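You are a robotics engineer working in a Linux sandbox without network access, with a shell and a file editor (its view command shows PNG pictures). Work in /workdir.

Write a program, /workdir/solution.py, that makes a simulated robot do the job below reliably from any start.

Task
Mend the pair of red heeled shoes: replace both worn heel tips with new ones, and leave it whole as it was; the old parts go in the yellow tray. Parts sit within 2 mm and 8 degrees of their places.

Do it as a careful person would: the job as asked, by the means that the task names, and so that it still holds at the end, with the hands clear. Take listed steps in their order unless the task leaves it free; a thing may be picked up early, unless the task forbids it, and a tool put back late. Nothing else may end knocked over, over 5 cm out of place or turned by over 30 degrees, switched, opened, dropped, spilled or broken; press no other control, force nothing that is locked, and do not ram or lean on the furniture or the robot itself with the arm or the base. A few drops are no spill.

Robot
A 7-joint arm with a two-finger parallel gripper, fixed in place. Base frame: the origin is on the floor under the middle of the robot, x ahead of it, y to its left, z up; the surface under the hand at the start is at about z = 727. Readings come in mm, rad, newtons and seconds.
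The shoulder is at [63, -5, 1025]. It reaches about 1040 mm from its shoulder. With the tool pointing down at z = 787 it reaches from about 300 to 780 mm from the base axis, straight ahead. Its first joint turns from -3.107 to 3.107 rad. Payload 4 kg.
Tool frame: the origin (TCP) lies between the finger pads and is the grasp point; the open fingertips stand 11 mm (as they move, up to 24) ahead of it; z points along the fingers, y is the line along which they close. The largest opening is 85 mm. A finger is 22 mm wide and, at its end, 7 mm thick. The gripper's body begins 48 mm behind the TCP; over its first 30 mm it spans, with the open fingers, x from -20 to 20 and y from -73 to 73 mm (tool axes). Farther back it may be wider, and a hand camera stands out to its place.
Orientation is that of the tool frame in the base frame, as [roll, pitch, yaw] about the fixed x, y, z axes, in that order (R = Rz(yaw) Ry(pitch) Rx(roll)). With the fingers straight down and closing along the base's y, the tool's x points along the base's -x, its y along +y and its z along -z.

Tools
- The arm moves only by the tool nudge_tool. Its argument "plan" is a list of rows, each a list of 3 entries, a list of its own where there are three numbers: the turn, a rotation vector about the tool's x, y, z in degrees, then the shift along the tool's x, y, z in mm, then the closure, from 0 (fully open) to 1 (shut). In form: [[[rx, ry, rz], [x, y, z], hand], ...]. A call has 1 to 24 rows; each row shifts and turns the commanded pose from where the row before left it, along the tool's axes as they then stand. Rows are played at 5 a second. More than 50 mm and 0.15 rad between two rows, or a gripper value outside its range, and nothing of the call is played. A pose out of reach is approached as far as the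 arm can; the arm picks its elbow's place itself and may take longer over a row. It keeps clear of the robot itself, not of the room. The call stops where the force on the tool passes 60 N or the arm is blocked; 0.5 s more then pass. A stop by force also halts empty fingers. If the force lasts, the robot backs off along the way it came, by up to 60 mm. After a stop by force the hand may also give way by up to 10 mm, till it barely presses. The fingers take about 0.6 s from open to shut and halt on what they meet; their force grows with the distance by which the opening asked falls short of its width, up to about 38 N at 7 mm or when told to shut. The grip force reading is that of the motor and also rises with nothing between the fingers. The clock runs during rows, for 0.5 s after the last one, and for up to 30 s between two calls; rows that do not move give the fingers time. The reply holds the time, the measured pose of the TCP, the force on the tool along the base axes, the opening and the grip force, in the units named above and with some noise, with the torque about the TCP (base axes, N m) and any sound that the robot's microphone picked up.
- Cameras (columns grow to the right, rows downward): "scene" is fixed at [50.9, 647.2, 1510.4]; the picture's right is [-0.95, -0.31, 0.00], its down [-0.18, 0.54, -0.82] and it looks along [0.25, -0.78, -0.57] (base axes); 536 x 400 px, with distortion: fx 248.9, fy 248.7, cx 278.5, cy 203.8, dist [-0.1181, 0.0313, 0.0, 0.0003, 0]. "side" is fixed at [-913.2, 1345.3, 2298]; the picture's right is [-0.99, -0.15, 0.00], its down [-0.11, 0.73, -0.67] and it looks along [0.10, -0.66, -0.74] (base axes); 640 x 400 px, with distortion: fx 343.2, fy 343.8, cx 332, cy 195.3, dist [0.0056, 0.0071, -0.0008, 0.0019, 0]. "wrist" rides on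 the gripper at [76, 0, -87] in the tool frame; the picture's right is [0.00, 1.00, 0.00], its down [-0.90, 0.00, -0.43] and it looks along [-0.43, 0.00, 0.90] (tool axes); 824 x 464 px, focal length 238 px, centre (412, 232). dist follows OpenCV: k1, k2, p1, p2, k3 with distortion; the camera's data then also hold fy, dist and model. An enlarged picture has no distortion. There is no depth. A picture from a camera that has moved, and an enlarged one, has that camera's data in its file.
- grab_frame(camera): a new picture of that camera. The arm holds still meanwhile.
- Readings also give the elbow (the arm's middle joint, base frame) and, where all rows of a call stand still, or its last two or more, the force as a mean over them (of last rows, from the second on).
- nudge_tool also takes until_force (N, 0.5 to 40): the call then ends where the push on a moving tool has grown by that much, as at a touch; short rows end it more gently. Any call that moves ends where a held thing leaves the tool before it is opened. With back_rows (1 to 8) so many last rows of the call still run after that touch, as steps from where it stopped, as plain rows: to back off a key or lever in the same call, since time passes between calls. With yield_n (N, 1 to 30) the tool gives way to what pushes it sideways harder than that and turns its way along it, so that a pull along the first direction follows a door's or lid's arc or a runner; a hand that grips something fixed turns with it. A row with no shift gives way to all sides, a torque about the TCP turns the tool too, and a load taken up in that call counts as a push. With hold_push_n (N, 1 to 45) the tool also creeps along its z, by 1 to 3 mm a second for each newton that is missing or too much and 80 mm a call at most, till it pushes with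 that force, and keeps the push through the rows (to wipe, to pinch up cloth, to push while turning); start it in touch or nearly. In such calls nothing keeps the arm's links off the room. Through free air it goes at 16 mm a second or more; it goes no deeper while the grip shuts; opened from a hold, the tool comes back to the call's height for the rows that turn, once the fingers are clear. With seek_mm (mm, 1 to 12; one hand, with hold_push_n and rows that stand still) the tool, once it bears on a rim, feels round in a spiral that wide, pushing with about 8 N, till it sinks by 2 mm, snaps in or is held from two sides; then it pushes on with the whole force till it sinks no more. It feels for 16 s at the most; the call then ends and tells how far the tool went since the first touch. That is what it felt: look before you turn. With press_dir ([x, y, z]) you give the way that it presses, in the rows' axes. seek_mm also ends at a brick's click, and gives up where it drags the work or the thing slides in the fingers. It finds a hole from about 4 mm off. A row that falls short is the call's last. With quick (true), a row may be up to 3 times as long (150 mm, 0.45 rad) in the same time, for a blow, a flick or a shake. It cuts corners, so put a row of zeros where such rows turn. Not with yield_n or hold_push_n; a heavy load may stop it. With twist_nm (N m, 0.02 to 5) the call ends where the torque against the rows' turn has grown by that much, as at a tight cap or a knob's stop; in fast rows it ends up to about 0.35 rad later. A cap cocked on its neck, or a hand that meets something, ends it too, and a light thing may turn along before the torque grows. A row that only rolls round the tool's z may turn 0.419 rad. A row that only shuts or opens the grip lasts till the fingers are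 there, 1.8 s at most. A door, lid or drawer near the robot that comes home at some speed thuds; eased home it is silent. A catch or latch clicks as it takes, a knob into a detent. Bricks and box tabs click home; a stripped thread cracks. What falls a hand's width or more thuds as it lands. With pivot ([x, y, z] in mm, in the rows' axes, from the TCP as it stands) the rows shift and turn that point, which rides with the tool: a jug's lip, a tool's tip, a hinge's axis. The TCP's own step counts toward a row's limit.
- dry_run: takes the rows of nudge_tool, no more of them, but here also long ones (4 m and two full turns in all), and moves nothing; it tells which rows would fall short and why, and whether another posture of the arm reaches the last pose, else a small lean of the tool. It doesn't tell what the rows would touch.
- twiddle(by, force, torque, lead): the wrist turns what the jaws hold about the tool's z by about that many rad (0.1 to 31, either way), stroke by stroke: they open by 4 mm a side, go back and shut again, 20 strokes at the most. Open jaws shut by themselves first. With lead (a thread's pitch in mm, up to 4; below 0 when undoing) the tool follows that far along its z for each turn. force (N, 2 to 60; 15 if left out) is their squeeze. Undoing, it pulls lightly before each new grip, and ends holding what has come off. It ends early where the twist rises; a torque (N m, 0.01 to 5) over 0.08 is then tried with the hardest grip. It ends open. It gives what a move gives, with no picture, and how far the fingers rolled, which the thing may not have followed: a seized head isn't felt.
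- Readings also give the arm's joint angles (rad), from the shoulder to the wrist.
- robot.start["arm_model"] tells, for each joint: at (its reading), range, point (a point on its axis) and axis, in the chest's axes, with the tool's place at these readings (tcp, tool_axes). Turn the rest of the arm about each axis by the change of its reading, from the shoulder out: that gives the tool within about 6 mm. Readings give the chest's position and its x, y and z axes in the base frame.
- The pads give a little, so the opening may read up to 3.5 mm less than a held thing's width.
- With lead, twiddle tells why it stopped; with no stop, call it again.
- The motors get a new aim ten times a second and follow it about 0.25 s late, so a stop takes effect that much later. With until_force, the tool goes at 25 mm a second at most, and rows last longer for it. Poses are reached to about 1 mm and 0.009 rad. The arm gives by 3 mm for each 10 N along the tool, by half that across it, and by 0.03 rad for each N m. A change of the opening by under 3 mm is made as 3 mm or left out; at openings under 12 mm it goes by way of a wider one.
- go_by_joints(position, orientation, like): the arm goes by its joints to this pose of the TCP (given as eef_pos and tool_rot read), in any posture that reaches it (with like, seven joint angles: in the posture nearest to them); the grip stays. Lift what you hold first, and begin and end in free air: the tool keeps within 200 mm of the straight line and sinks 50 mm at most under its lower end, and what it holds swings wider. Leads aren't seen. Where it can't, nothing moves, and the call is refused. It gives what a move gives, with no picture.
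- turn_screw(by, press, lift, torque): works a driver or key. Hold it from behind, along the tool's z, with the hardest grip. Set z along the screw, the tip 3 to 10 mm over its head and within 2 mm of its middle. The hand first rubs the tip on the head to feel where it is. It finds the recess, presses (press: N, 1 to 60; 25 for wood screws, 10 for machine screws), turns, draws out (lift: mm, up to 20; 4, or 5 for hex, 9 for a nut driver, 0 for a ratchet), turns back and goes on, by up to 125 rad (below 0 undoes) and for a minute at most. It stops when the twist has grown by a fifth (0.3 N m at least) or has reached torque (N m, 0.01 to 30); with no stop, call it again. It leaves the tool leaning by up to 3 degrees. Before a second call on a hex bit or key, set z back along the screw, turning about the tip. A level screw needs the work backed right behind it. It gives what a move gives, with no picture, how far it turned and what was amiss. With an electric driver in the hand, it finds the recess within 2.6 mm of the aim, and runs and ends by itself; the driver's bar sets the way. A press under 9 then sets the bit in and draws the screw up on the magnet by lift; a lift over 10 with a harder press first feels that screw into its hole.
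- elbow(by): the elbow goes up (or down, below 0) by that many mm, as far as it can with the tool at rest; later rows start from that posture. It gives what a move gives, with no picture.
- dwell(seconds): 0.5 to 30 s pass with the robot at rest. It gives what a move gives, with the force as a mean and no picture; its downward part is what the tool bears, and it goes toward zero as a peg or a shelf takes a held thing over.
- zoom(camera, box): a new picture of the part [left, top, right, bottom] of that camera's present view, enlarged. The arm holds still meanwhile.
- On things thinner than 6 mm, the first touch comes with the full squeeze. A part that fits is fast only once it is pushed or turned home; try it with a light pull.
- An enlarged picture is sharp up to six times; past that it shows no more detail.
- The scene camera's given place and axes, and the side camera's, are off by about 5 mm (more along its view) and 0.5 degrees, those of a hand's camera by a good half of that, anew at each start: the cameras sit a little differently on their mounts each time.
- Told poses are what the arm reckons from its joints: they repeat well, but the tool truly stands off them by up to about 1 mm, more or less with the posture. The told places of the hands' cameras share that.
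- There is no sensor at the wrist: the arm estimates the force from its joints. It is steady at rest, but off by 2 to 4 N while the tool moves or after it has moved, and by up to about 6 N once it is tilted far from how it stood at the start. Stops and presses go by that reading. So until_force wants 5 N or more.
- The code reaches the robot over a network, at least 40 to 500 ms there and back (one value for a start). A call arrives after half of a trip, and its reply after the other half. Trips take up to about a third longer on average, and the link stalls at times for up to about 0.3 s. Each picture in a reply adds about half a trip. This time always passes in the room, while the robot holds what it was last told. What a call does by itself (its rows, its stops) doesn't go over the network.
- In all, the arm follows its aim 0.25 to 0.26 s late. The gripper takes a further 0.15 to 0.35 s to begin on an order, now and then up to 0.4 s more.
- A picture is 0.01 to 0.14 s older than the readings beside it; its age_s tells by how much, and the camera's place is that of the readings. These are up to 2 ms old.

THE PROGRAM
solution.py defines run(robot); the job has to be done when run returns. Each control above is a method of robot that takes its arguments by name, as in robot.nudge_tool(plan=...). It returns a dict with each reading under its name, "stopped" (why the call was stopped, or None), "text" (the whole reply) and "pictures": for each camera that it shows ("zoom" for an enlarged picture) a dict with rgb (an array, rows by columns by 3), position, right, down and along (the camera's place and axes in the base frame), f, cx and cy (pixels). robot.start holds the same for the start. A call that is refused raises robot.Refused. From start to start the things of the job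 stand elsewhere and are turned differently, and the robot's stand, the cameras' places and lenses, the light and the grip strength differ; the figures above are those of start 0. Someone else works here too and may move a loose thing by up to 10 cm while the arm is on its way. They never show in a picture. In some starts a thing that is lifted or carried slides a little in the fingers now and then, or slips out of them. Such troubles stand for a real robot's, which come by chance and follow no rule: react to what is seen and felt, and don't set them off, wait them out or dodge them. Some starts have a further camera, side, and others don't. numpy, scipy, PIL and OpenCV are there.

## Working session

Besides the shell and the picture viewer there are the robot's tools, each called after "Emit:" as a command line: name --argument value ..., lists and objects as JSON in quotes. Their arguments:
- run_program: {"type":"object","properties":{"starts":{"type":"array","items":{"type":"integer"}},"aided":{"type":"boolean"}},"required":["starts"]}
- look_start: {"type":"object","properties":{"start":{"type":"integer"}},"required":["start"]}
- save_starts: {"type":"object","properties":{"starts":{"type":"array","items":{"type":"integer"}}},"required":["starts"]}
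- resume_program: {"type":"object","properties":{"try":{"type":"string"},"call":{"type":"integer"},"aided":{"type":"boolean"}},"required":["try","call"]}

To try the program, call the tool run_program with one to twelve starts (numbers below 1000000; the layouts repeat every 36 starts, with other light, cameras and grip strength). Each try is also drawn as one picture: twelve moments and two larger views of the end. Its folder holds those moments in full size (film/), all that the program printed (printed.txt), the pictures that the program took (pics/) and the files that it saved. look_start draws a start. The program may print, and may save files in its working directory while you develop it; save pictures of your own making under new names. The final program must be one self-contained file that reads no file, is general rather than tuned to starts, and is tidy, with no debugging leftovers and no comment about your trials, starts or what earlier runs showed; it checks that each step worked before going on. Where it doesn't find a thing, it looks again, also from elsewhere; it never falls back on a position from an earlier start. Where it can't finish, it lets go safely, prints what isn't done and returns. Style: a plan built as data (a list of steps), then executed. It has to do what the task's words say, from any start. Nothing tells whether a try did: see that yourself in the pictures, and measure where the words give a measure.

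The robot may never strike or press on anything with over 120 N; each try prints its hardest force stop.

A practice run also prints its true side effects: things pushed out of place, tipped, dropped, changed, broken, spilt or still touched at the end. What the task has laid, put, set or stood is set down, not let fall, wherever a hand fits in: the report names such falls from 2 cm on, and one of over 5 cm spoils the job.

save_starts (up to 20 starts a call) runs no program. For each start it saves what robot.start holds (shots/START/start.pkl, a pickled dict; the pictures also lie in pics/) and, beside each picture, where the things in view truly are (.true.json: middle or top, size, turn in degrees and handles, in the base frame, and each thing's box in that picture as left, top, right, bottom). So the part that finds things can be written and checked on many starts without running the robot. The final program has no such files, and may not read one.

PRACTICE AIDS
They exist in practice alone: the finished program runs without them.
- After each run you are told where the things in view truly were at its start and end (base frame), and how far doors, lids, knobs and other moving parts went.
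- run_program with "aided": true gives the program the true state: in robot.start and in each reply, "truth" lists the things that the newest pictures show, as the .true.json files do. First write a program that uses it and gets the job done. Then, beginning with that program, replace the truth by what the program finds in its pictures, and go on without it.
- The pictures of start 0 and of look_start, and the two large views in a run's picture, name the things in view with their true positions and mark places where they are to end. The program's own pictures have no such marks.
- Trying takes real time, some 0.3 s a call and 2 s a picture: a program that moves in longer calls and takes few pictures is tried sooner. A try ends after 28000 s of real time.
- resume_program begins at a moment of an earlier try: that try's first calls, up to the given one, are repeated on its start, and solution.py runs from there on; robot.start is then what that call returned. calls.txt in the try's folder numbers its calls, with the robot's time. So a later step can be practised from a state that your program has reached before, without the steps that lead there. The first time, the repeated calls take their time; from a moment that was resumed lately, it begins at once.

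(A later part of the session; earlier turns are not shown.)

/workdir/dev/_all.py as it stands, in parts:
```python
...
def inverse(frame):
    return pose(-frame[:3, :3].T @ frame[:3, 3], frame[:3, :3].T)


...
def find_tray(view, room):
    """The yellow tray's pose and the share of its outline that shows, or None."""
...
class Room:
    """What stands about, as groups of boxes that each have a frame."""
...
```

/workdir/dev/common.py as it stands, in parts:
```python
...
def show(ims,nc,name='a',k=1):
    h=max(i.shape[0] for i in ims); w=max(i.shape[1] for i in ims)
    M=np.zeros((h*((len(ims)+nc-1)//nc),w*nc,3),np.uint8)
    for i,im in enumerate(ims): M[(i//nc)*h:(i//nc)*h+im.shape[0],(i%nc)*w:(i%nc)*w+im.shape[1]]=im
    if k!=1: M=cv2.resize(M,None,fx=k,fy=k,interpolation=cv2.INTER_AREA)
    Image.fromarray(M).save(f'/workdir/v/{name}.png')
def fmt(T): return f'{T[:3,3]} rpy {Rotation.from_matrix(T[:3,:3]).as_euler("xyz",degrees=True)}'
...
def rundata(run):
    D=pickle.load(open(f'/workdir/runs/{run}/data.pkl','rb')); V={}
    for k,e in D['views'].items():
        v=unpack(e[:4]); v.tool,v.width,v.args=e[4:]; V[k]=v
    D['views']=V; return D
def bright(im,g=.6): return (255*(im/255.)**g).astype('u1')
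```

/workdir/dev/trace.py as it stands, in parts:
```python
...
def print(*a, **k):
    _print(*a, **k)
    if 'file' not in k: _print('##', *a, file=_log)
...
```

```bash
cd /workdir && cut -c1-200 runs/019_start14/log.txt | sed -n '50,150p'
```

```text
 61   94.1   search new
 64  100.3         find_tip <[ -0.4 244.9  18.8] [  1.   1. -79.]> agree 0.97 tone 4.20
 64  100.3     examine new [  0. 240.  14.] -> Tip(new,<[ -0.4 244.9  18.8] [  1.   1. -79.]>)
 64  100.3     look_closely Tip(new,<[ -0.4 244.9  18.8] [  1.   1. -79.]>) 0.80
 67  103.3           find_tip <[ -0.3 244.9  19.4] [  1.  -0. -79.]> agree 0.96 tone 4.29
 67  103.3       examine new [ -0.3 245.   14.3] 0.80 -> Tip(new,<[ -0.3 244.9  19.4] [  1.  -0. -79.]>)
 67  103.3     look_closely -> Tip(new,<[ -0.3 244.9  19.4] [  1.  -0. -79.]>)
 67  103.3   search -> Tip(new,<[ -0.3 244.9  19.4] [  1.  -0. -79.]>)
 67  103.3   pick_up Tip(new,<[ -0.3 244.9  19.4] [  1.  -0. -79.]>) <[  0.   52.  149.8] [0. 0. 0.]>
 67  103.3     grasp_for 0.00 46.00 <[  0.  242.   35.3] [-179.   -0.  -79.]> [ 3.   0.  15.9] lean 0 yaw 0 0.0s
 70  110.5         find_tip <[ -0.6 245.2  19.8] [ -1.   0. -78.]> agree 0.94 tone 3.98
 70  110.5     examine new [ -0.2 244.9  14.9] 0.72 -> Tip(new,<[ -0.6 245.2  19.8] [ -1.   0. -78.]>)
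 70  110.5     close_on new <[ -0.6 245.2  19.8] [ -1.   0. -78.]> <[  0.3 242.3  35.7] [179.   0. -78.]>
 73  116.6       held [-2.9  0.1 15.7] [-0.1 -0.2  0.2] w 32.8
 75  118.7         find_held moved (0.88, 0.01) agree 0.91
 75  118.7     measure_held -> True
 75  118.7       held [-3.6  0.2 16.2] [0.6 0.2 0.4] w 32.8
 75  118.7   insert 1
 78  125.5     read_heel 1 -> (bare, <[ -0.   51.9 149.6] [-0.  0.  0.]>)
 79  125.5         find_held moved (0.78, 0.01) agree 0.89
 79  125.5     measure_held -> True
 79  125.5       held [-3.1  0.2 15.5] [ 0.5 -0.3  0.1] w 32.8
 81  133.1       ! stopped in row 3: it sank and bears again, or is held from two sides; the commanded pose i ['heard: snap'] F [-2.4 -0.9  2.2] w 34.0 <[  2.8  52.5 164.7] [180.  -0.   0.]> aim z 15.
 81  133.1     SEEK ['mean force: [-1.56, -1.91, 11.18]', 'the tool went since the first touch: [-0.1, 0.0, -9.3]', 'heard: snap', 'stopped in row 3: it sank and bears again, or is held from two sides
 85  138.5   read_heel 1 -> (new, <[  0.4  52.  149.7] [-0. -0.  0.]>)
 85  138.5 fit_new_tip -1
 85  138.5   search new
 90  145.6         find_tip <[-70.2 -68.8  19.4] [ 1.  1. 36.]> agree 0.97 tone 4.12
 90  145.6     examine new [-66. -66.  14.] -> Tip(new,<[-70.2 -68.8  19.4] [ 1.  1. 36.]>)
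 90  145.6     look_closely Tip(new,<[-70.2 -68.8  19.4] [ 1.  1. 36.]>) 0.80
 93  148.9           find_tip <[-70.1 -68.5  19.6] [-2.  3. 36.]> agree 0.97 tone 4.19
 93  148.9       examine new [-70.3 -68.9  14.9] 0.80 -> Tip(new,<[-70.1 -68.5  19.6] [-2.  3. 36.]>)
 93  148.9     look_closely -> Tip(new,<[-70.1 -68.5  19.6] [-2.  3. 36.]>)
 93  148.9   search -> Tip(new,<[-70.1 -68.5  19.6] [-2.  3. 36.]>)
 93  148.9   pick_up Tip(new,<[-70.1 -68.5  19.6] [-2.  3. 36.]>) <[  0.  -52.  149.8] [0. 0. 0.]>
 93  148.9     grasp_for 3.83 46.00 <[-72.3 -69.4  34.8] [-178.   12. -144.]> [-3.1  0.  15.1] lean 15 yaw 180 0.1s
 96  158.2         find_tip <[-70.4 -68.6  20.5] [ 0.  0. 36.]> agree 0.89 tone 4.16
 96  158.2     examine new [-70.2 -68.8  15.1] 0.72 -> Tip(new,<[-70.4 -68.6  20.5] [ 0.  0. 36.]>)
 96  158.2     close_on new <[-70.4 -68.6  20.5] [ 0.  0. 36.]> <[-72.7 -70.4  35.6] [ 180.   15. -144.]>
 99  164.1       held [ 1.5 -0.8 15.2] [  23.8    0.1 -178.4] w 32.8
101  166.9         find_held moved (1.02, 0.01) agree 0.80
101  166.9     measure_held -> True
101  166.9       held [ 1.  -0.  14.7] [  23.3   -1.  -178.3] w 32.8
101  166.9   insert -1
105  181.6     read_heel -1 -> (bare, <[  0.5 -51.8 148.9] [ 0.  0. -0.]>)
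106  181.6         find_held moved (0.92, 0.02) agree 0.79
106  181.6     measure_held -> True
106  181.6       held [ 1.5  0.2 14. ] [  25.2   -1.9 -177.5] w 32.4
108  193.4       ! stopped in row 3: it sank and bears again, or is held from two sides; the commanded pose i ['heard: snap'] F [-2.7 -2.8  3. ] w 34.0 <[ -2.8 -51.3 163.4] [-178.   18. -180.]> aim z 
108  193.4     SEEK ['mean force: [-0.98, -1.97, 10.12]', 'the tool went since the first touch: [-1.6, 0.1, -12.3]', 'heard: snap', 'stopped in row 3: it sank and bears again, or is held from two side
113  205.1   read_heel -1 -> (new, <[  0.4 -51.9 149.9] [ 0. -0.  0.]>)
115  207.6   locate_tray -> view
115  207.6     tray <[  22. -200.    0.] [0. 0. 0.]>
116  207.6       find_tip <[  49.4 -201.1   20.7] [-0.  3. -1.]> agree 0.97 tone 5.02
116  207.6   examine worn [  50. -202.   14.] -> Tip(worn,<[  49.4 -201.1   20.7] [-0.  3. -1.]>)
117  207.6       find_tip <[ -13.5 -202.4   20. ] [21.  4. -1.]> agree 0.93 tone 4.96
117  207.6   examine worn [ -10. -200.   14.] -> Tip(worn,<[ -13.5 -202.4   20. ] [21.  4. -1.]>)
117  207.6 count_in_tray 2 -> 2
117  207.6 clear_hands
## Both heels have new tips, and the worn ones are in the yellow tray.
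```

Emit:
run_program --starts '[5,6,11,17,21,23,24,35]'

```text
start 5: the program ran to its end; ended at 236 s after 142 calls; force stops 0; side effects: none; picture: runs/020_start5/film.png
truly, at the start (base frame, mm): black heel tip middle [495.0, -114.0, 733.0], turned 5.0 degrees; black heel tip middle [462.0, -173.0, 733.0], turned 109.0 degrees; worn heel tip middle [422.0, -299.0, 862.0], turned -47.0 degrees; worn heel tip middle [498.0, -227.0, 862.0], turned -47.0 degrees; scrap top [330.0, -416.0, 726.0], turned -137.0 degrees; yellow tray middle [330.0, -416.0, 736.0], turned -137.0 degrees
truly, at the end (base frame, mm): black heel tip middle [423.0, -299.0, 862.0], turned -47.0 degrees; black heel tip middle [498.0, -227.0, 863.0], turned -47.0 degrees; worn heel tip middle [348.0, -435.0, 737.0], turned -47.0 degrees; worn heel tip middle [306.0, -390.0, 737.0], turned -47.0 degrees; scrap top [330.0, -416.0, 726.0], turned -137.0 degrees; yellow tray middle [330.0, -416.0, 736.0], turned -137.0 degrees; blue centre cleat middle [653.0, -5.0, 741.0], turned -137.0 degrees; short orange stud middle [686.0, 27.0, 742.0], turned -137.0 degrees
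Not done: see that the worn tips are still in the tray (the yellow tray is not in sight).

start 6: the program ran to its end; ended at 484 s after 236 calls; force stops 0; side effects: none; picture: runs/020_start6/film.png
truly, at the start (base frame, mm): black heel tip middle [569.0, -138.0, 735.0], turned -128.0 degrees; black heel tip middle [627.0, 99.0, 735.0], turned -24.0 degrees; worn heel tip middle [668.0, -126.0, 865.0], turned 39.0 degrees; worn heel tip middle [602.0, -45.0, 865.0], turned 39.0 degrees; scrap top [778.0, -227.0, 729.0], turned -51.0 degrees
truly, at the end (base frame, mm): black heel tip middle [668.0, -126.0, 865.0], turned 39.0 degrees; black heel tip middle [627.0, 99.0, 735.0], turned -24.0 degrees; worn heel tip middle [809.0, -213.0, 738.0], turned 130.0 degrees; worn heel tip middle [751.0, -246.0, 738.0], turned -49.0 degrees; scrap top [778.0, -227.0, 729.0], turned -51.0 degrees; yellow tray middle [778.0, -227.0, 739.0], turned -51.0 degrees; blue centre cleat middle [392.0, 126.0, 744.0], turned -51.0 degrees; short orange stud middle [363.0, 161.0, 745.0], turned -51.0 degrees
Trying again: the tip is no longer where it lay.
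Trying again: the tip is no longer where it lay.
Trying again: the tip is no longer where it lay.
Trying again: the tip is no longer where it lay.
Trying again: the tip is no longer where it lay.
Trying again: the tip is no longer where it lay.
Trying again: the tip is no longer where it lay.
Trying again: the tip is no longer where it lay.
Trying again: the tip is no longer where it lay.
Trying again: the tip is no longer where it lay.
Trying again: the tip is no longer where it lay.
Not done: fit a new tip on the left heel (the tip is no longer where it lay).

start 11: the program ran to its end; ended at 302 s after 176 calls; force stops 0; side effects: none; picture: runs/020_start11/film.png
truly, at the start (base frame, mm): black heel tip middle [577.0, 321.0, 745.0], turned -58.0 degrees; black heel tip middle [600.0, 108.0, 746.0], turned -155.0 degrees; worn heel tip middle [662.0, 93.0, 875.0], turned 6.0 degrees; worn heel tip middle [652.0, 196.0, 875.0], turned 6.0 degrees; scrap top [699.0, -53.0, 740.0], turned -84.0 degrees; blue centre cleat middle [570.0, 454.0, 754.0], turned -84.0 degrees; short orange stud middle [566.0, 500.0, 756.0], turned -84.0 degrees
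truly, at the end (base frame, mm): black heel tip middle [653.0, 196.0, 875.0], turned 6.0 degrees; black heel tip middle [663.0, 93.0, 875.0], turned 6.0 degrees; worn heel tip middle [663.0, -49.0, 749.0], turned 4.0 degrees; worn heel tip middle [723.0, -43.0, 749.0], turned 6.0 degrees; scrap top [699.0, -53.0, 740.0], turned -84.0 degrees; yellow tray middle [699.0, -53.0, 750.0], turned -84.0 degrees; blue centre cleat middle [570.0, 454.0, 754.0], turned -84.0 degrees; short orange stud middle [566.0, 500.0, 756.0], turned -84.0 degrees
Trying again: the tip is no longer where it lay.
Both heels have new tips, and the worn ones are in the yellow tray.

start 17: the program ran to its end; ended at 306 s after 181 calls; force stops 0; side effects: none; picture: runs/020_start17/film.png
truly, at the start (base frame, mm): black heel tip middle [471.0, 276.0, 746.0], turned -8.0 degrees; black heel tip middle [437.0, 509.0, 747.0], turned -10.0 degrees; worn heel tip middle [616.0, 309.0, 876.0], turned 83.0 degrees; worn heel tip middle [513.0, 322.0, 876.0], turned 83.0 degrees; scrap top [765.0, 314.0, 740.0], turned -7.0 degrees; blue centre cleat middle [243.0, 298.0, 755.0], turned -7.0 degrees
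truly, at the end (base frame, mm): black heel tip middle [513.0, 322.0, 877.0], turned 83.0 degrees; black heel tip middle [616.0, 310.0, 876.0], turned 83.0 degrees; worn heel tip middle [775.0, 349.0, 750.0], turned -7.0 degrees; worn heel tip middle [766.0, 286.0, 750.0], turned -3.0 degrees; scrap top [765.0, 314.0, 740.0], turned -7.0 degrees; yellow tray middle [765.0, 314.0, 750.0], turned -7.0 degrees; blue centre cleat middle [243.0, 298.0, 755.0], turned -7.0 degrees; short orange stud middle [197.0, 304.0, 756.0], turned -7.0 degrees
Both heels have new tips, and the worn ones are in the yellow tray.

start 21: the program ran to its end; ended at 236 s after 140 calls; force stops 0; side effects: none; picture: runs/020_start21/film.png
truly, at the start (base frame, mm): black heel tip middle [693.0, 211.0, 735.0], turned -28.0 degrees; black heel tip middle [659.0, 82.0, 734.0], turned 72.0 degrees; worn heel tip middle [627.0, -97.0, 864.0], turned -4.0 degrees; worn heel tip middle [633.0, 7.0, 864.0], turned -4.0 degrees; scrap top [639.0, -246.0, 728.0], turned -94.0 degrees
truly, at the end (base frame, mm): black heel tip middle [627.0, -97.0, 864.0], turned -4.0 degrees; black heel tip middle [634.0, 7.0, 864.0], turned -4.0 degrees; worn heel tip middle [668.0, -247.0, 739.0], turned -3.0 degrees; worn heel tip middle [604.0, -243.0, 739.0], turned -4.0 degrees; scrap top [639.0, -246.0, 728.0], turned -94.0 degrees; yellow tray middle [639.0, -246.0, 738.0], turned -94.0 degrees; blue centre cleat middle [595.0, 275.0, 743.0], turned -94.0 degrees; short orange stud middle [598.0, 321.0, 744.0], turned -94.0 degrees
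Both heels have new tips, and the worn ones are in the yellow tray.

start 23: the program ran to its end; ended at 363 s after 170 calls; force stops 0; side effects: none; picture: runs/020_start23/film.png
truly, at the start (base frame, mm): black heel tip middle [326.0, 380.0, 748.0], turned -3.0 degrees; black heel tip middle [239.0, 419.0, 751.0], turned 134.0 degrees; worn heel tip middle [409.0, 222.0, 879.0], turned 44.0 degrees; worn heel tip middle [337.0, 297.0, 879.0], turned 44.0 degrees; scrap top [528.0, 131.0, 743.0], turned -46.0 degrees; blue centre cleat middle [113.0, 450.0, 757.0], turned -46.0 degrees; short orange stud middle [81.0, 483.0, 759.0], turned -46.0 degrees; short orange stud middle [49.0, 516.0, 759.0], turned -46.0 degrees; short orange stud middle [17.0, 549.0, 759.0], turned -46.0 degrees; short orange stud middle [-15.0, 582.0, 759.0], turned -46.0 degrees
truly, at the end (base frame, mm): black heel tip middle [337.0, 298.0, 879.0], turned 44.0 degrees; black heel tip middle [409.0, 223.0, 879.0], turned 44.0 degrees; worn heel tip middle [547.0, 149.0, 753.0], turned 44.0 degrees; worn heel tip middle [502.0, 105.0, 753.0], turned 44.0 degrees; scrap top [528.0, 131.0, 743.0], turned -46.0 degrees; yellow tray middle [528.0, 131.0, 753.0], turned -46.0 degrees; blue centre cleat middle [113.0, 450.0, 757.0], turned -46.0 degrees; short orange stud middle [81.0, 483.0, 759.0], turned -46.0 degrees
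Trying again: the tip's pose stays uncertain.
Both heels have new tips, and the worn ones are in the yellow tray.

start 24: the program ran to its end; ended at 198 s after 118 calls; force stops 0; side effects: none; picture: runs/020_start24/film.png
truly, at the start (base frame, mm): black heel tip middle [471.0, 459.0, 745.0], turned -158.0 degrees; black heel tip middle [537.0, 518.0, 745.0], turned 96.0 degrees; worn heel tip middle [547.0, 167.0, 875.0], turned 7.0 degrees; worn heel tip middle [535.0, 271.0, 875.0], turned 7.0 degrees; scrap top [587.0, 23.0, 739.0], turned -83.0 degrees; yellow tray middle [587.0, 23.0, 749.0], turned -83.0 degrees
truly, at the end (base frame, mm): black heel tip middle [535.0, 271.0, 875.0], turned 7.0 degrees; black heel tip middle [548.0, 167.0, 875.0], turned 7.0 degrees; worn heel tip middle [615.0, 25.0, 749.0], turned 7.0 degrees; worn heel tip middle [554.0, 17.0, 749.0], turned 7.0 degrees; scrap top [587.0, 23.0, 739.0], turned -83.0 degrees; yellow tray middle [587.0, 23.0, 749.0], turned -83.0 degrees; blue centre cleat middle [449.0, 527.0, 754.0], turned -83.0 degrees; short orange stud middle [443.0, 573.0, 755.0], turned -83.0 degrees
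Both heels have new tips, and the worn ones are in the yellow tray.

start 35: the program ran to its end; ended at 211 s after 103 calls; force stops 0; side effects: none; picture: runs/020_start35/film.png
truly, at the start (base frame, mm): black heel tip middle [579.0, 106.0, 732.0], turned -22.0 degrees; black heel tip middle [681.0, 393.0, 733.0], turned 121.0 degrees; worn heel tip middle [637.0, 118.0, 863.0], turned 4.0 degrees; worn heel tip middle [631.0, 222.0, 863.0], turned 4.0 degrees; scrap top [669.0, -28.0, 727.0], turned -86.0 degrees
truly, at the end (base frame, mm): black heel tip middle [579.0, 106.0, 732.0], turned -22.0 degrees; black heel tip middle [777.0, 317.0, 733.0], turned -49.0 degrees; worn heel tip middle [635.0, -31.0, 737.0], turned 3.0 degrees; worn heel tip middle [695.0, -27.0, 737.0], turned 3.0 degrees; scrap top [669.0, -28.0, 727.0], turned -86.0 degrees; yellow tray middle [669.0, -28.0, 737.0], turned -86.0 degrees; blue centre cleat middle [558.0, 483.0, 742.0], turned -86.0 degrees; short orange stud middle [555.0, 529.0, 743.0], turned -86.0 degrees
Trying again: the arm did not get through (stopped in row 11: the held thing left the tool; the commanded pose is now the measured one).
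Trying again: a new tip slipped out of the fingers.
Not done: fit a new tip on the left heel (the fingers have no room round the new tip).
Not done: fit a new tip on the right heel (the fingers have no room round the new tip).
```

```bash
cd /workdir && cut -c1-200 runs/020_start5/log.txt | tail -12; echo; cut -c1-200 runs/020_start6/log.txt | sed -n '/fit_new_tip 1/,$p' | head -50; cat dev/common.py
```

```text
 99  161.3     measure_held -> True
 99  161.3       held [ 1.3  0.1 16.7] [ -1.3   0.9 -89.7] w 32.3
 99  161.3   insert -1
102  167.2     read_heel -1 -> (bare, <[ -1.1 -51.9 149.3] [ 0. -0.  0.]>)
103  167.2         find_held moved (0.22, 0.00) agree 0.86
103  167.2     measure_held -> True
103  167.2       held [ 1.2  0.1 16.9] [ -1.1   0.7 -89.6] w 32.3
105  176.0       ! stopped in row 3: it sank and bears again, or is held from two sides; the commanded pose i ['heard: snap'] F [-0.1 -0.3 -0.4] w 34.1 <[ -0.8 -54.  165. ] [-180.   -1.   90.]> aim z 
105  176.0     SEEK ['mean force: [-0.9, 1.13, 9.83]', 'the tool went since the first touch: [0.4, -0.5, -8.4]', 'heard: snap', 'stopped in row 3: it sank and bears again, or is held from two sides; t
109  183.4   read_heel -1 -> (new, <[ -0.2 -51.8 149.5] [ 0. -0. -0.]>)
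141  231.3 clear_hands
## Not done: see that the worn tips are still in the tray (the yellow tray is not in sight).

 64  104.3 fit_new_tip 1
 64  104.3   search new
 67  110.0         find_tip <[-85.5   0.4  20.1] [   0.    1. -166.]> agree 0.81 tone 4.07
 67  110.0     examine new [-82.   6.  14.] -> Tip(new,<[-85.5   0.4  20.1] [   0.    1. -166.]>)
 67  110.0     look_closely Tip(new,<[-85.5   0.4  20.1] [   0.    1. -166.]>) 0.80
 70  113.6           find_tip <[-85.4   0.5  19.3] [  -1.    2. -167.]> agree 0.97 tone 4.25
 70  113.6       examine new [-85.4   0.4  15.6] 0.80 -> Tip(new,<[-85.4   0.5  19.3] [  -1.    2. -167.]>)
 70  113.6     look_closely -> Tip(new,<[-85.4   0.5  19.3] [  -1.    2. -167.]>)
 70  113.6   search -> Tip(new,<[-85.4   0.5  19.3] [  -1.    2. -167.]>)
 70  113.6   pick_up Tip(new,<[-85.4   0.5  19.3] [  -1.    2. -167.]>) <[  0.   52.  149.8] [0. 0. 0.]>
 70  113.6     grasp_for 0.04 46.00 <[-88.8  -0.6  35. ] [ 179.    2. -167.]> [ 3.   0.  15.9] lean 0 yaw -0 0.0s
 73  122.7         find_tip <[-75.4 -10.6  14.2] [154. -37.  -1.]> agree 0.34 tone 4.18
 73  122.7     examine new [-85.3   0.6  14.8] 0.72 -> None
## Trying again: the tip is no longer where it lay.
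 73  122.7 fit_new_tip 1
 73  122.7   search new
 77  131.8         find_tip <[-66.7 -56.3   1.2] [-177.   -2.  147.]> agree 0.76 tone 4.14
 77  131.8     examine new [-68. -54.  14.] -> Tip(new,<[-66.7 -56.3   1.2] [-177.   -2.  147.]>)
 77  131.8     look_closely Tip(new,<[-66.7 -56.3   1.2] [-177.   -2.  147.]>) 0.80
 80  134.5           find_tip <[-66.4 -56.7  -0.9] [179.   2. 147.]> agree 0.93 tone 4.15
 80  134.5       examine new [-66.5 -56.2   5.7] 0.80 -> Tip(new,<[-66.4 -56.7  -0.9] [179.   2. 147.]>)
 80  134.5     look_closely -> Tip(new,<[-66.4 -56.7  -0.9] [179.   2. 147.]>)
 80  134.5   search -> Tip(new,<[-66.4 -56.7  -0.9] [179.   2. 147.]>)
 80  134.5   pick_up Tip(new,<[-66.4 -56.7  -0.9] [179.   2. 147.]>) <[  0.   52.  149.8] [0. 0. 0.]>
 80  134.5     grasp_for 25.66 40.97 <[-73.7 -66.2  27.8] [-178.   46. -122.]> [  0.  -11.6 -28.8] lean 135 yaw 90 6.1s
 83  149.8         find_tip <[-52.2 -61.7  18.2] [-19.  32. -33.]> agree 0.59 tone 3.45
 83  149.8     examine new [-66.5 -56.7   3.6] 0.72 -> None
## Trying again: the tip is no longer where it lay.
 83  149.8 fit_new_tip 1
 83  149.8   search new
 87  158.9         find_tip <[-66.3 -56.3   2.2] [180.  -1. 147.]> agree 0.78 tone 4.10
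 87  158.9     examine new [-66. -56.  14.] -> Tip(new,<[-66.3 -56.3   2.2] [180.  -1. 147.]>)
 87  158.9     look_closely Tip(new,<[-66.3 -56.3   2.2] [180.  -1. 147.]>) 0.80
 89  158.9           find_tip <[-66.5 -56.6  -0.3] [-178.    1.  147.]> agree 0.95 tone 4.07
 89  158.9       examine new [-66.2 -56.4   6.7] 0.80 -> Tip(new,<[-66.5 -56.6  -0.3] [-178.    1.  147.]>)
 89  158.9     look_closely -> Tip(new,<[-66.5 -56.6  -0.3] [-178.    1.  147.]>)
 89  158.9   search -> Tip(new,<[-66.5 -56.6  -0.3] [-178.    1.  147.]>)
 89  158.9   pick_up Tip(new,<[-66.5 -56.6  -0.3] [-178.    1.  147.]>) <[  0.   52.  149.8] [0. 0. 0.]>
 89  158.9     grasp_for 25.56 40.97 <[-72.9 -65.3  28.9] [-178.   43. -122.]> [  0.  -11.6 -28.8] lean 135 yaw 90 5.8s
 92  175.3         find_tip <[-56.4 -60.5  11.1] [147.  23. -59.]> agree 0.63 tone 3.50
 92  175.3     examine new [-66.5 -56.5   4.2] 0.72 -> None
## Trying again: the tip is no longer where it lay.
 92  175.3 fit_new_tip 1
 92  175.3   search new
 96  184.6         find_tip <[-66.1 -56.    1. ] [177.   1. 146.]> agree 0.80 tone 4.15
 96  184.6     examine new [-66. -56.  14.] -> Tip(new,<[-66.1 -56.    1. ] [177.   1. 146.]>)
 96  184.6     look_closely Tip(new,<[-66.1 -56.    1. ] [177.   1. 146.]>) 0.80
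 98  184.6           find_tip <[-66.5 -56.4  -0.6] [-178.    1.  147.]> agree 0.95 tone 4.07
 98  184.6       examine new [-66.3 -56.1   5.5] 0.80 -> Tip(new,<[-66.5 -56.4  -0.6] [-178.    1.  147.]>)
 98  184.6     look_closely -> Tip(new,<[-66.5 -56.4  -0.6] [-178.    1.  147.]>)
import pickle, glob, sys, os, time, json
from PIL import Image
src=''.join(open(f).read() for f in sorted(glob.glob('/workdir/src/[a-z]_*.py')))
open('/workdir/dev/_all.py','w').write(src)
exec(compile(src,'/workdir/dev/_all.py','exec'))
np.set_printoptions(precision=2, suppress=True, linewidth=200)
def load(run,n): return pickle.load(open(f'/workdir/runs/{run}/{n}.pkl','rb'))
def pic(r):
    p=r['pictures']; return p.get('zoom') or p.get('wrist')
CAM=pose([75.98,-.87,-86.15],rot(rotvec(np.array([[0,1,0],[-.9026,0,-.4304],[-.4304,0,.9026]]).T)))
def draw(view,model,frame,im=None,col=None):
    im=view.rgb.copy() if im is None else im
    rows=model(apply(inverse(frame),view.eye))
    for u,r in zip(view.project(apply(frame,rows[:,:3])),rows):
        if np.abs(u).max()<5000: cv2.circle(im,(int(u[0]*16),int(u[1]*16)),16,col or [(255,0,0),(0,255,255),(255,255,0),(0,255,0)][int(r[7])],-1,cv2.LINE_AA,4)
    return im
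def show(ims,nc,name='a',k=1):
    h=max(i.shape[0] for i in ims); w=max(i.shape[1] for i in ims)
    M=np.zeros((h*((len(ims)+nc-1)//nc),w*nc,3),np.uint8)
    for i,im in enumerate(ims): M[(i//nc)*h:(i//nc)*h+im.shape[0],(i%nc)*w:(i%nc)*w+im.shape[1]]=im
    if k!=1: M=cv2.resize(M,None,fx=k,fy=k,interpolation=cv2.INTER_AREA)
    Image.fromarray(M).save(f'/workdir/v/{name}.png')
def fmt(T): return f'{T[:3,3]} rpy {Rotation.from_matrix(T[:3,:3]).as_euler("xyz",degrees=True)}'
def unpack(e):
    F,f,c,png=e; v=View(dict(position=F[:3,3],right=F[:3,0],down=F[:3,1],along=F[:3,2],f=f,cx=c[0]+.5,cy=c[1]+.5,rgb=cv2.imdecode(png,1))); return v
def data(run):
    D=pickle.load(open(f'/workdir/runs/{run}/data.pkl','rb'))
    return {k:(unpack(e) if isinstance(e,tuple) else e) for k,e in D.items()}
def wire(view,F,boxes,im=None,col=(0,255,0)):
    im=(255*(view.rgb/255.)**.7).astype('u1') if im is None else im
    for b in boxes:
        C=np.array(list(itertools.product(b[0:2],b[2:4],b[4:6])),float)
        for i in range(8):
            for k in (1,2,4):
                if not i&k:
                    P=apply(F,np.linspace(C[i],C[i|k],30)); P=P[(P-view.eye)@view.frame[:3,2]>20]
                    if len(P)>1: cv2.polylines(im,[(view.project(P)*16).astype('i4')],False,col,1,cv2.LINE_AA,4)
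    return im
def rundata(run):
    D=pickle.load(open(f'/workdir/runs/{run}/data.pkl','rb')); V={}
    for k,e in D['views'].items():
        v=unpack(e[:4]); v.tool,v.width,v.args=e[4:]; V[k]=v
    D['views']=V; return D
def bright(im,g=.6): return (255*(im/255.)**g).astype('u1')
```

```bash
cd /workdir && cut -c1-220 runs/020_start35/log.txt | grep -v find_tip | sed -n '14,$p'
```

```text
 25   37.7       ! None [] F [ 11.    7.5 -26.6] w 34.1 <[ -8.9  52.7 166.8] [180. -29.   0.]> aim z 20.72 
 26   39.2       ! None ['heard: pop'] F [ 1.7 -0.2  0.4] w 34.1 <[ -8.6  52.  191. ] [180. -30.  -0.]> aim z 1.02 
 26   39.2     TUG True peak 26.6 dist 605 [0.64, 0.59, 0.24, 1.75, 0.2, 0.34, -0.58]
 26   39.2   put_in_tray
 29   44.0     locate_tray -> view
 29   44.0       tray <[  24. -200.    0.] [0. 0. 0.]>
 30   44.0         find_held moved (1.18, 0.23) agree 0.88
 30   44.0     measure_held -> True
 30   44.0       held [-1.1 -0.1 17.4] [ 0.1 17.   0.2] w 34.1
 30   44.0     place_in_tray 0.13 46.10 <[  52.6 -200.2   43.6] [179.  -9.   0.]>  0.0s
 33   50.4     set_down <[  52.6 -200.2   43.6] [179.  -9.   0.]>
 39   61.0     locate_tray -> view
 39   61.0       tray <[  24. -200.    0.] [0. 0. 0.]>
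 40   61.0     examine worn [  52. -202.   14.] -> Tip(worn,<[  49.5 -201.    21.6] [-1.  2. -1.]>)
 40   61.0   count_in_tray 1 -> 1
 40   61.0 remove_worn_tip -1
 40   61.0   pull_off -1
 40   61.0     grasp_to_pull 2.56 46.00 <[ -6.9 -52.  165.1] [180. -25.   0.]> [-6.9  0.  15.3] lean 25 yaw -0 0.0s
 42   66.8     close_on worn <[ -0.  -52.  149.8] [0. 0. 0.]> <[ -6.9 -52.  165.1] [180. -25.   0.]>
 45   72.0       held [ 0.   0.3 16.1] [-0.1 24.8 -0. ] w 34.1
 46   73.4       ! None [] F [ 2.4  1.2 -7.4] w 34.1 <[ -6.7 -51.7 164.4] [-180.  -25.    0.]> aim z 4.89 
 48   76.1       ! None ['heard: pop'] F [ 1.8  2.4 -0.5] w 34.1 <[ -7.9 -51.6 178. ] [-180.  -25.    0.]> aim z 0.29 
 48   76.1     TUG True peak 7.4 dist 584 [0.3, 0.56, 0.08, 1.75, 0.07, 0.4, -0.22]
 48   76.1   put_in_tray
 51   80.3     locate_tray -> view
 51   80.3       tray <[  24. -200.    0.] [0. 0. 0.]>
 52   80.3         find_held moved (1.53, 0.06) agree 0.81
 52   80.3     measure_held -> True
 52   80.3       held [ 1.1 -0.1 15.1] [-0.2 28.   0.2] w 34.1
 52   80.3     place_in_tray 0.32 46.10 <[  -8.4 -200.2   41.8] [179.  -9.   0.]>  0.0s
 55   86.1     set_down <[  -8.4 -200.2   41.8] [179.  -9.   0.]>
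 61   96.6     locate_tray -> view
 61   96.6       tray <[  22. -200.    0.] [0. 0. 0.]>
 62   96.6     examine worn [  50. -202.   14.] -> Tip(worn,<[  49.7 -201.2   21.3] [-3.  2. -1.]>)
 63   96.6     examine worn [  -6. -200.   14.] -> Tip(worn,<[ -11.5 -201.2   21.8] [-5. -1. -0.]>)
 63   96.6   count_in_tray 2 -> 2
 63   96.6 fit_new_tip 1
 63   96.6   search new
 66  103.1     examine new [ 60. 218.  14.] -> Tip(new,<[ 61.1 219.5  20.3] [  0.   2. 118.]>)
 66  103.1     look_closely Tip(new,<[ 61.1 219.5  20.3] [  0.   2. 118.]>) 0.80
 69  106.1       examine new [ 61.2 219.4  15.8] 0.80 -> Tip(new,<[ 61.2 219.5  20.4] [  2.   4. 118.]>)
 69  106.1     look_closely -> Tip(new,<[ 61.2 219.5  20.4] [  2.   4. 118.]>)
 69  106.1   search -> Tip(new,<[ 61.2 219.5  20.4] [  2.   4. 118.]>)
 69  106.1   pick_up Tip(new,<[ 61.2 219.5  20.4] [  2.   4. 118.]>) <[  0.   52.  149.8] [0. 0. 0.]>
 69  106.1     grasp_for 9.89 53.03 <[ 58.1 222.3  37.2] [-179.   11. -107.]> [ 2.8  2.2 16.9] lean 15 yaw 135 0.9s
 72  115.5     examine new [ 61.2 219.2  15.9] 0.72 -> Tip(new,<[ 59.9 219.6  20.5] [ -0.   2. 117.]>)
 72  115.5     close_on new <[ 59.9 219.6  20.5] [ -0.   2. 117.]> <[ 56.5 221.6  37.3] [-179.   14. -107.]>
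 75  121.7       held [ 5.  -3.2 16.8] [  17.4   -7.7 -134. ] w 39.1
 77  123.8         find_held moved (4.44, 0.03) agree 0.68
 77  123.8     measure_held -> True
 77  123.8       held [ 2.7 -0.1 14.6] [  18.1   -9.4 -132.8] w 39.1
 77  123.8   insert 1
 78  127.4       ! stopped in row 11: the held thing left the tool; the commanded pose is now the measured on ['heard: thud'] F [-0.8  1.  -1. ] w 14.3 <[ 54.9 221.6 203.2] [-178.   14. -107.]> aim z 11.79 
## Trying again: the arm did not get through (stopped in row 11: the held thing left the tool; the commanded pose is now the measured one).
 78  127.4 fit_new_tip 1
 78  127.4   insert 1
## Trying again: a new tip slipped out of the fingers.
 79  129.7 fit_new_tip 1
 79  129.7   search new
 82  134.2     examine new [148. 136.  14.] -> Tip(new,<[152.1 138.3   2.9] [180.   3. -53.]>)
 82  134.2     look_closely Tip(new,<[152.1 138.3   2.9] [180.   3. -53.]>) 0.80
 85  137.7       examine new [152.3 138.2   7.4] 0.80 -> Tip(new,<[154.  137.5  -0.5] [-172.   -7.  -53.]>)
 85  137.7     look_closely -> Tip(new,<[154.  137.5  -0.5] [-172.   -7.  -53.]>)
 85  137.7   search -> Tip(new,<[154.  137.5  -0.5] [-172.   -7.  -53.]>)
 85  137.7   pick_up Tip(new,<[154.  137.5  -0.5] [-172.   -7.  -53.]>) <[  0.   52.  149.8] [0. 0. 0.]>
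 85  137.7     grasp_for 36.05 46.00 <[143.4 144.4  28.1] [169.  44. 120.]> [ -8.3   0.  -30.1] lean 142 yaw 0 7.2s
 90  158.1     examine new [153.1 137.5   4. ] 0.72 -> Tip(new,<[152.1 137.7   0.5] [180.  -1. -53.]>)
 90  158.1     grasp_for inf None None  14.1s
 90  158.1 fit_new_tip -1
 90  158.1   search new
 96  184.5     examine new [152. 132.  14.] -> Tip(new,<[152.4 137.9   2.4] [-178.    1.  -52.]>)
 96  184.5     look_closely Tip(new,<[152.4 137.9   2.4] [-178.    1.  -52.]>) 0.80
 98  184.5       examine new [152.3 137.7   6.9] 0.80 -> Tip(new,<[152.9 136.9  -0.3] [177.  -7. -52.]>)
 98  184.5     look_closely -> Tip(new,<[152.9 136.9  -0.3] [177.  -7. -52.]>)
 98  184.5   search -> Tip(new,<[152.9 136.9  -0.3] [177.  -7. -52.]>)
 98  184.5   pick_up Tip(new,<[152.9 136.9  -0.3] [177.  -7. -52.]>) <[ -0.  -52.  149.8] [0. 0. 0.]>
 98  184.5     grasp_for inf None None  13.9s
100  205.4   locate_tray -> view
100  205.4     tray <[  24. -200.    0.] [0. 0. 0.]>
101  205.4   examine worn [  50. -202.   14.] -> Tip(worn,<[  49.9 -201.    21.3] [-3.  2. -1.]>)
102  205.4   examine worn [  -4. -200.   14.] -> Tip(worn,<[ -11.4 -201.    21.9] [-5. -1. -0.]>)
102  205.4 count_in_tray 2 -> 2
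102  205.4 clear_hands
## Not done: fit a new tip on the left heel (the fingers have no room round the new tip).
Not done: fit a new tip on the right heel (the fingers have no room round the new tip).
```

```bash
cd /workdir/dev && cat > t11.py <<'E'
from common import *
D=rundata('020_start5'); V=D['views']; ks=[k for k in V if k>109]; print(ks, fmt(inverse(D['bench'])@D['tray']))
for k in ks[:6]:
    r=find_tray(V[k],Room(D['bench'])); print(k, fmt(inverse(D['bench'])@V[k].tool), r and (fmt(inverse(D['bench'])@r[0]), r[1]))
ims=[V[ks[0]].rgb, V[ks[1]].rgb]
D=rundata('020_start6'); V=D['views']
ims+=[bright(V[k].rgb) for k in (80,83)]
show(ims,2)
E
python t11.py
```

```text
[111, 113, 115, 117, 119, 121, 123, 125, 127, 129, 131, 133, 135, 137, 139, 141] [  22. -200.    0.] rpy [0. 0. 0.]
111 [ -53.76 -200.8   215.63] rpy [-179.91    0.     -0.15] None
113 [  -5.07 -199.28  214.53] rpy [-179.91    0.23   -0.09] ('[  20. -200.    0.] rpy [0. 0. 0.]', np.float32(1.0))
115 [ -55.83 -200.21  215.23] rpy [179.62  -0.17   0.37] None
117 [-116.83 -219.71  215.43] rpy [179.97  -0.11   0.14] None
119 [  64.82 -170.01  214.93] rpy [179.91   0.17   0.14] ('[  22. -202.    0.] rpy [0. 0. 0.]', np.float32(0.672626))
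121 [ -54.08 -202.43  215.13] rpy [-179.97   -0.23    0.19] None
```

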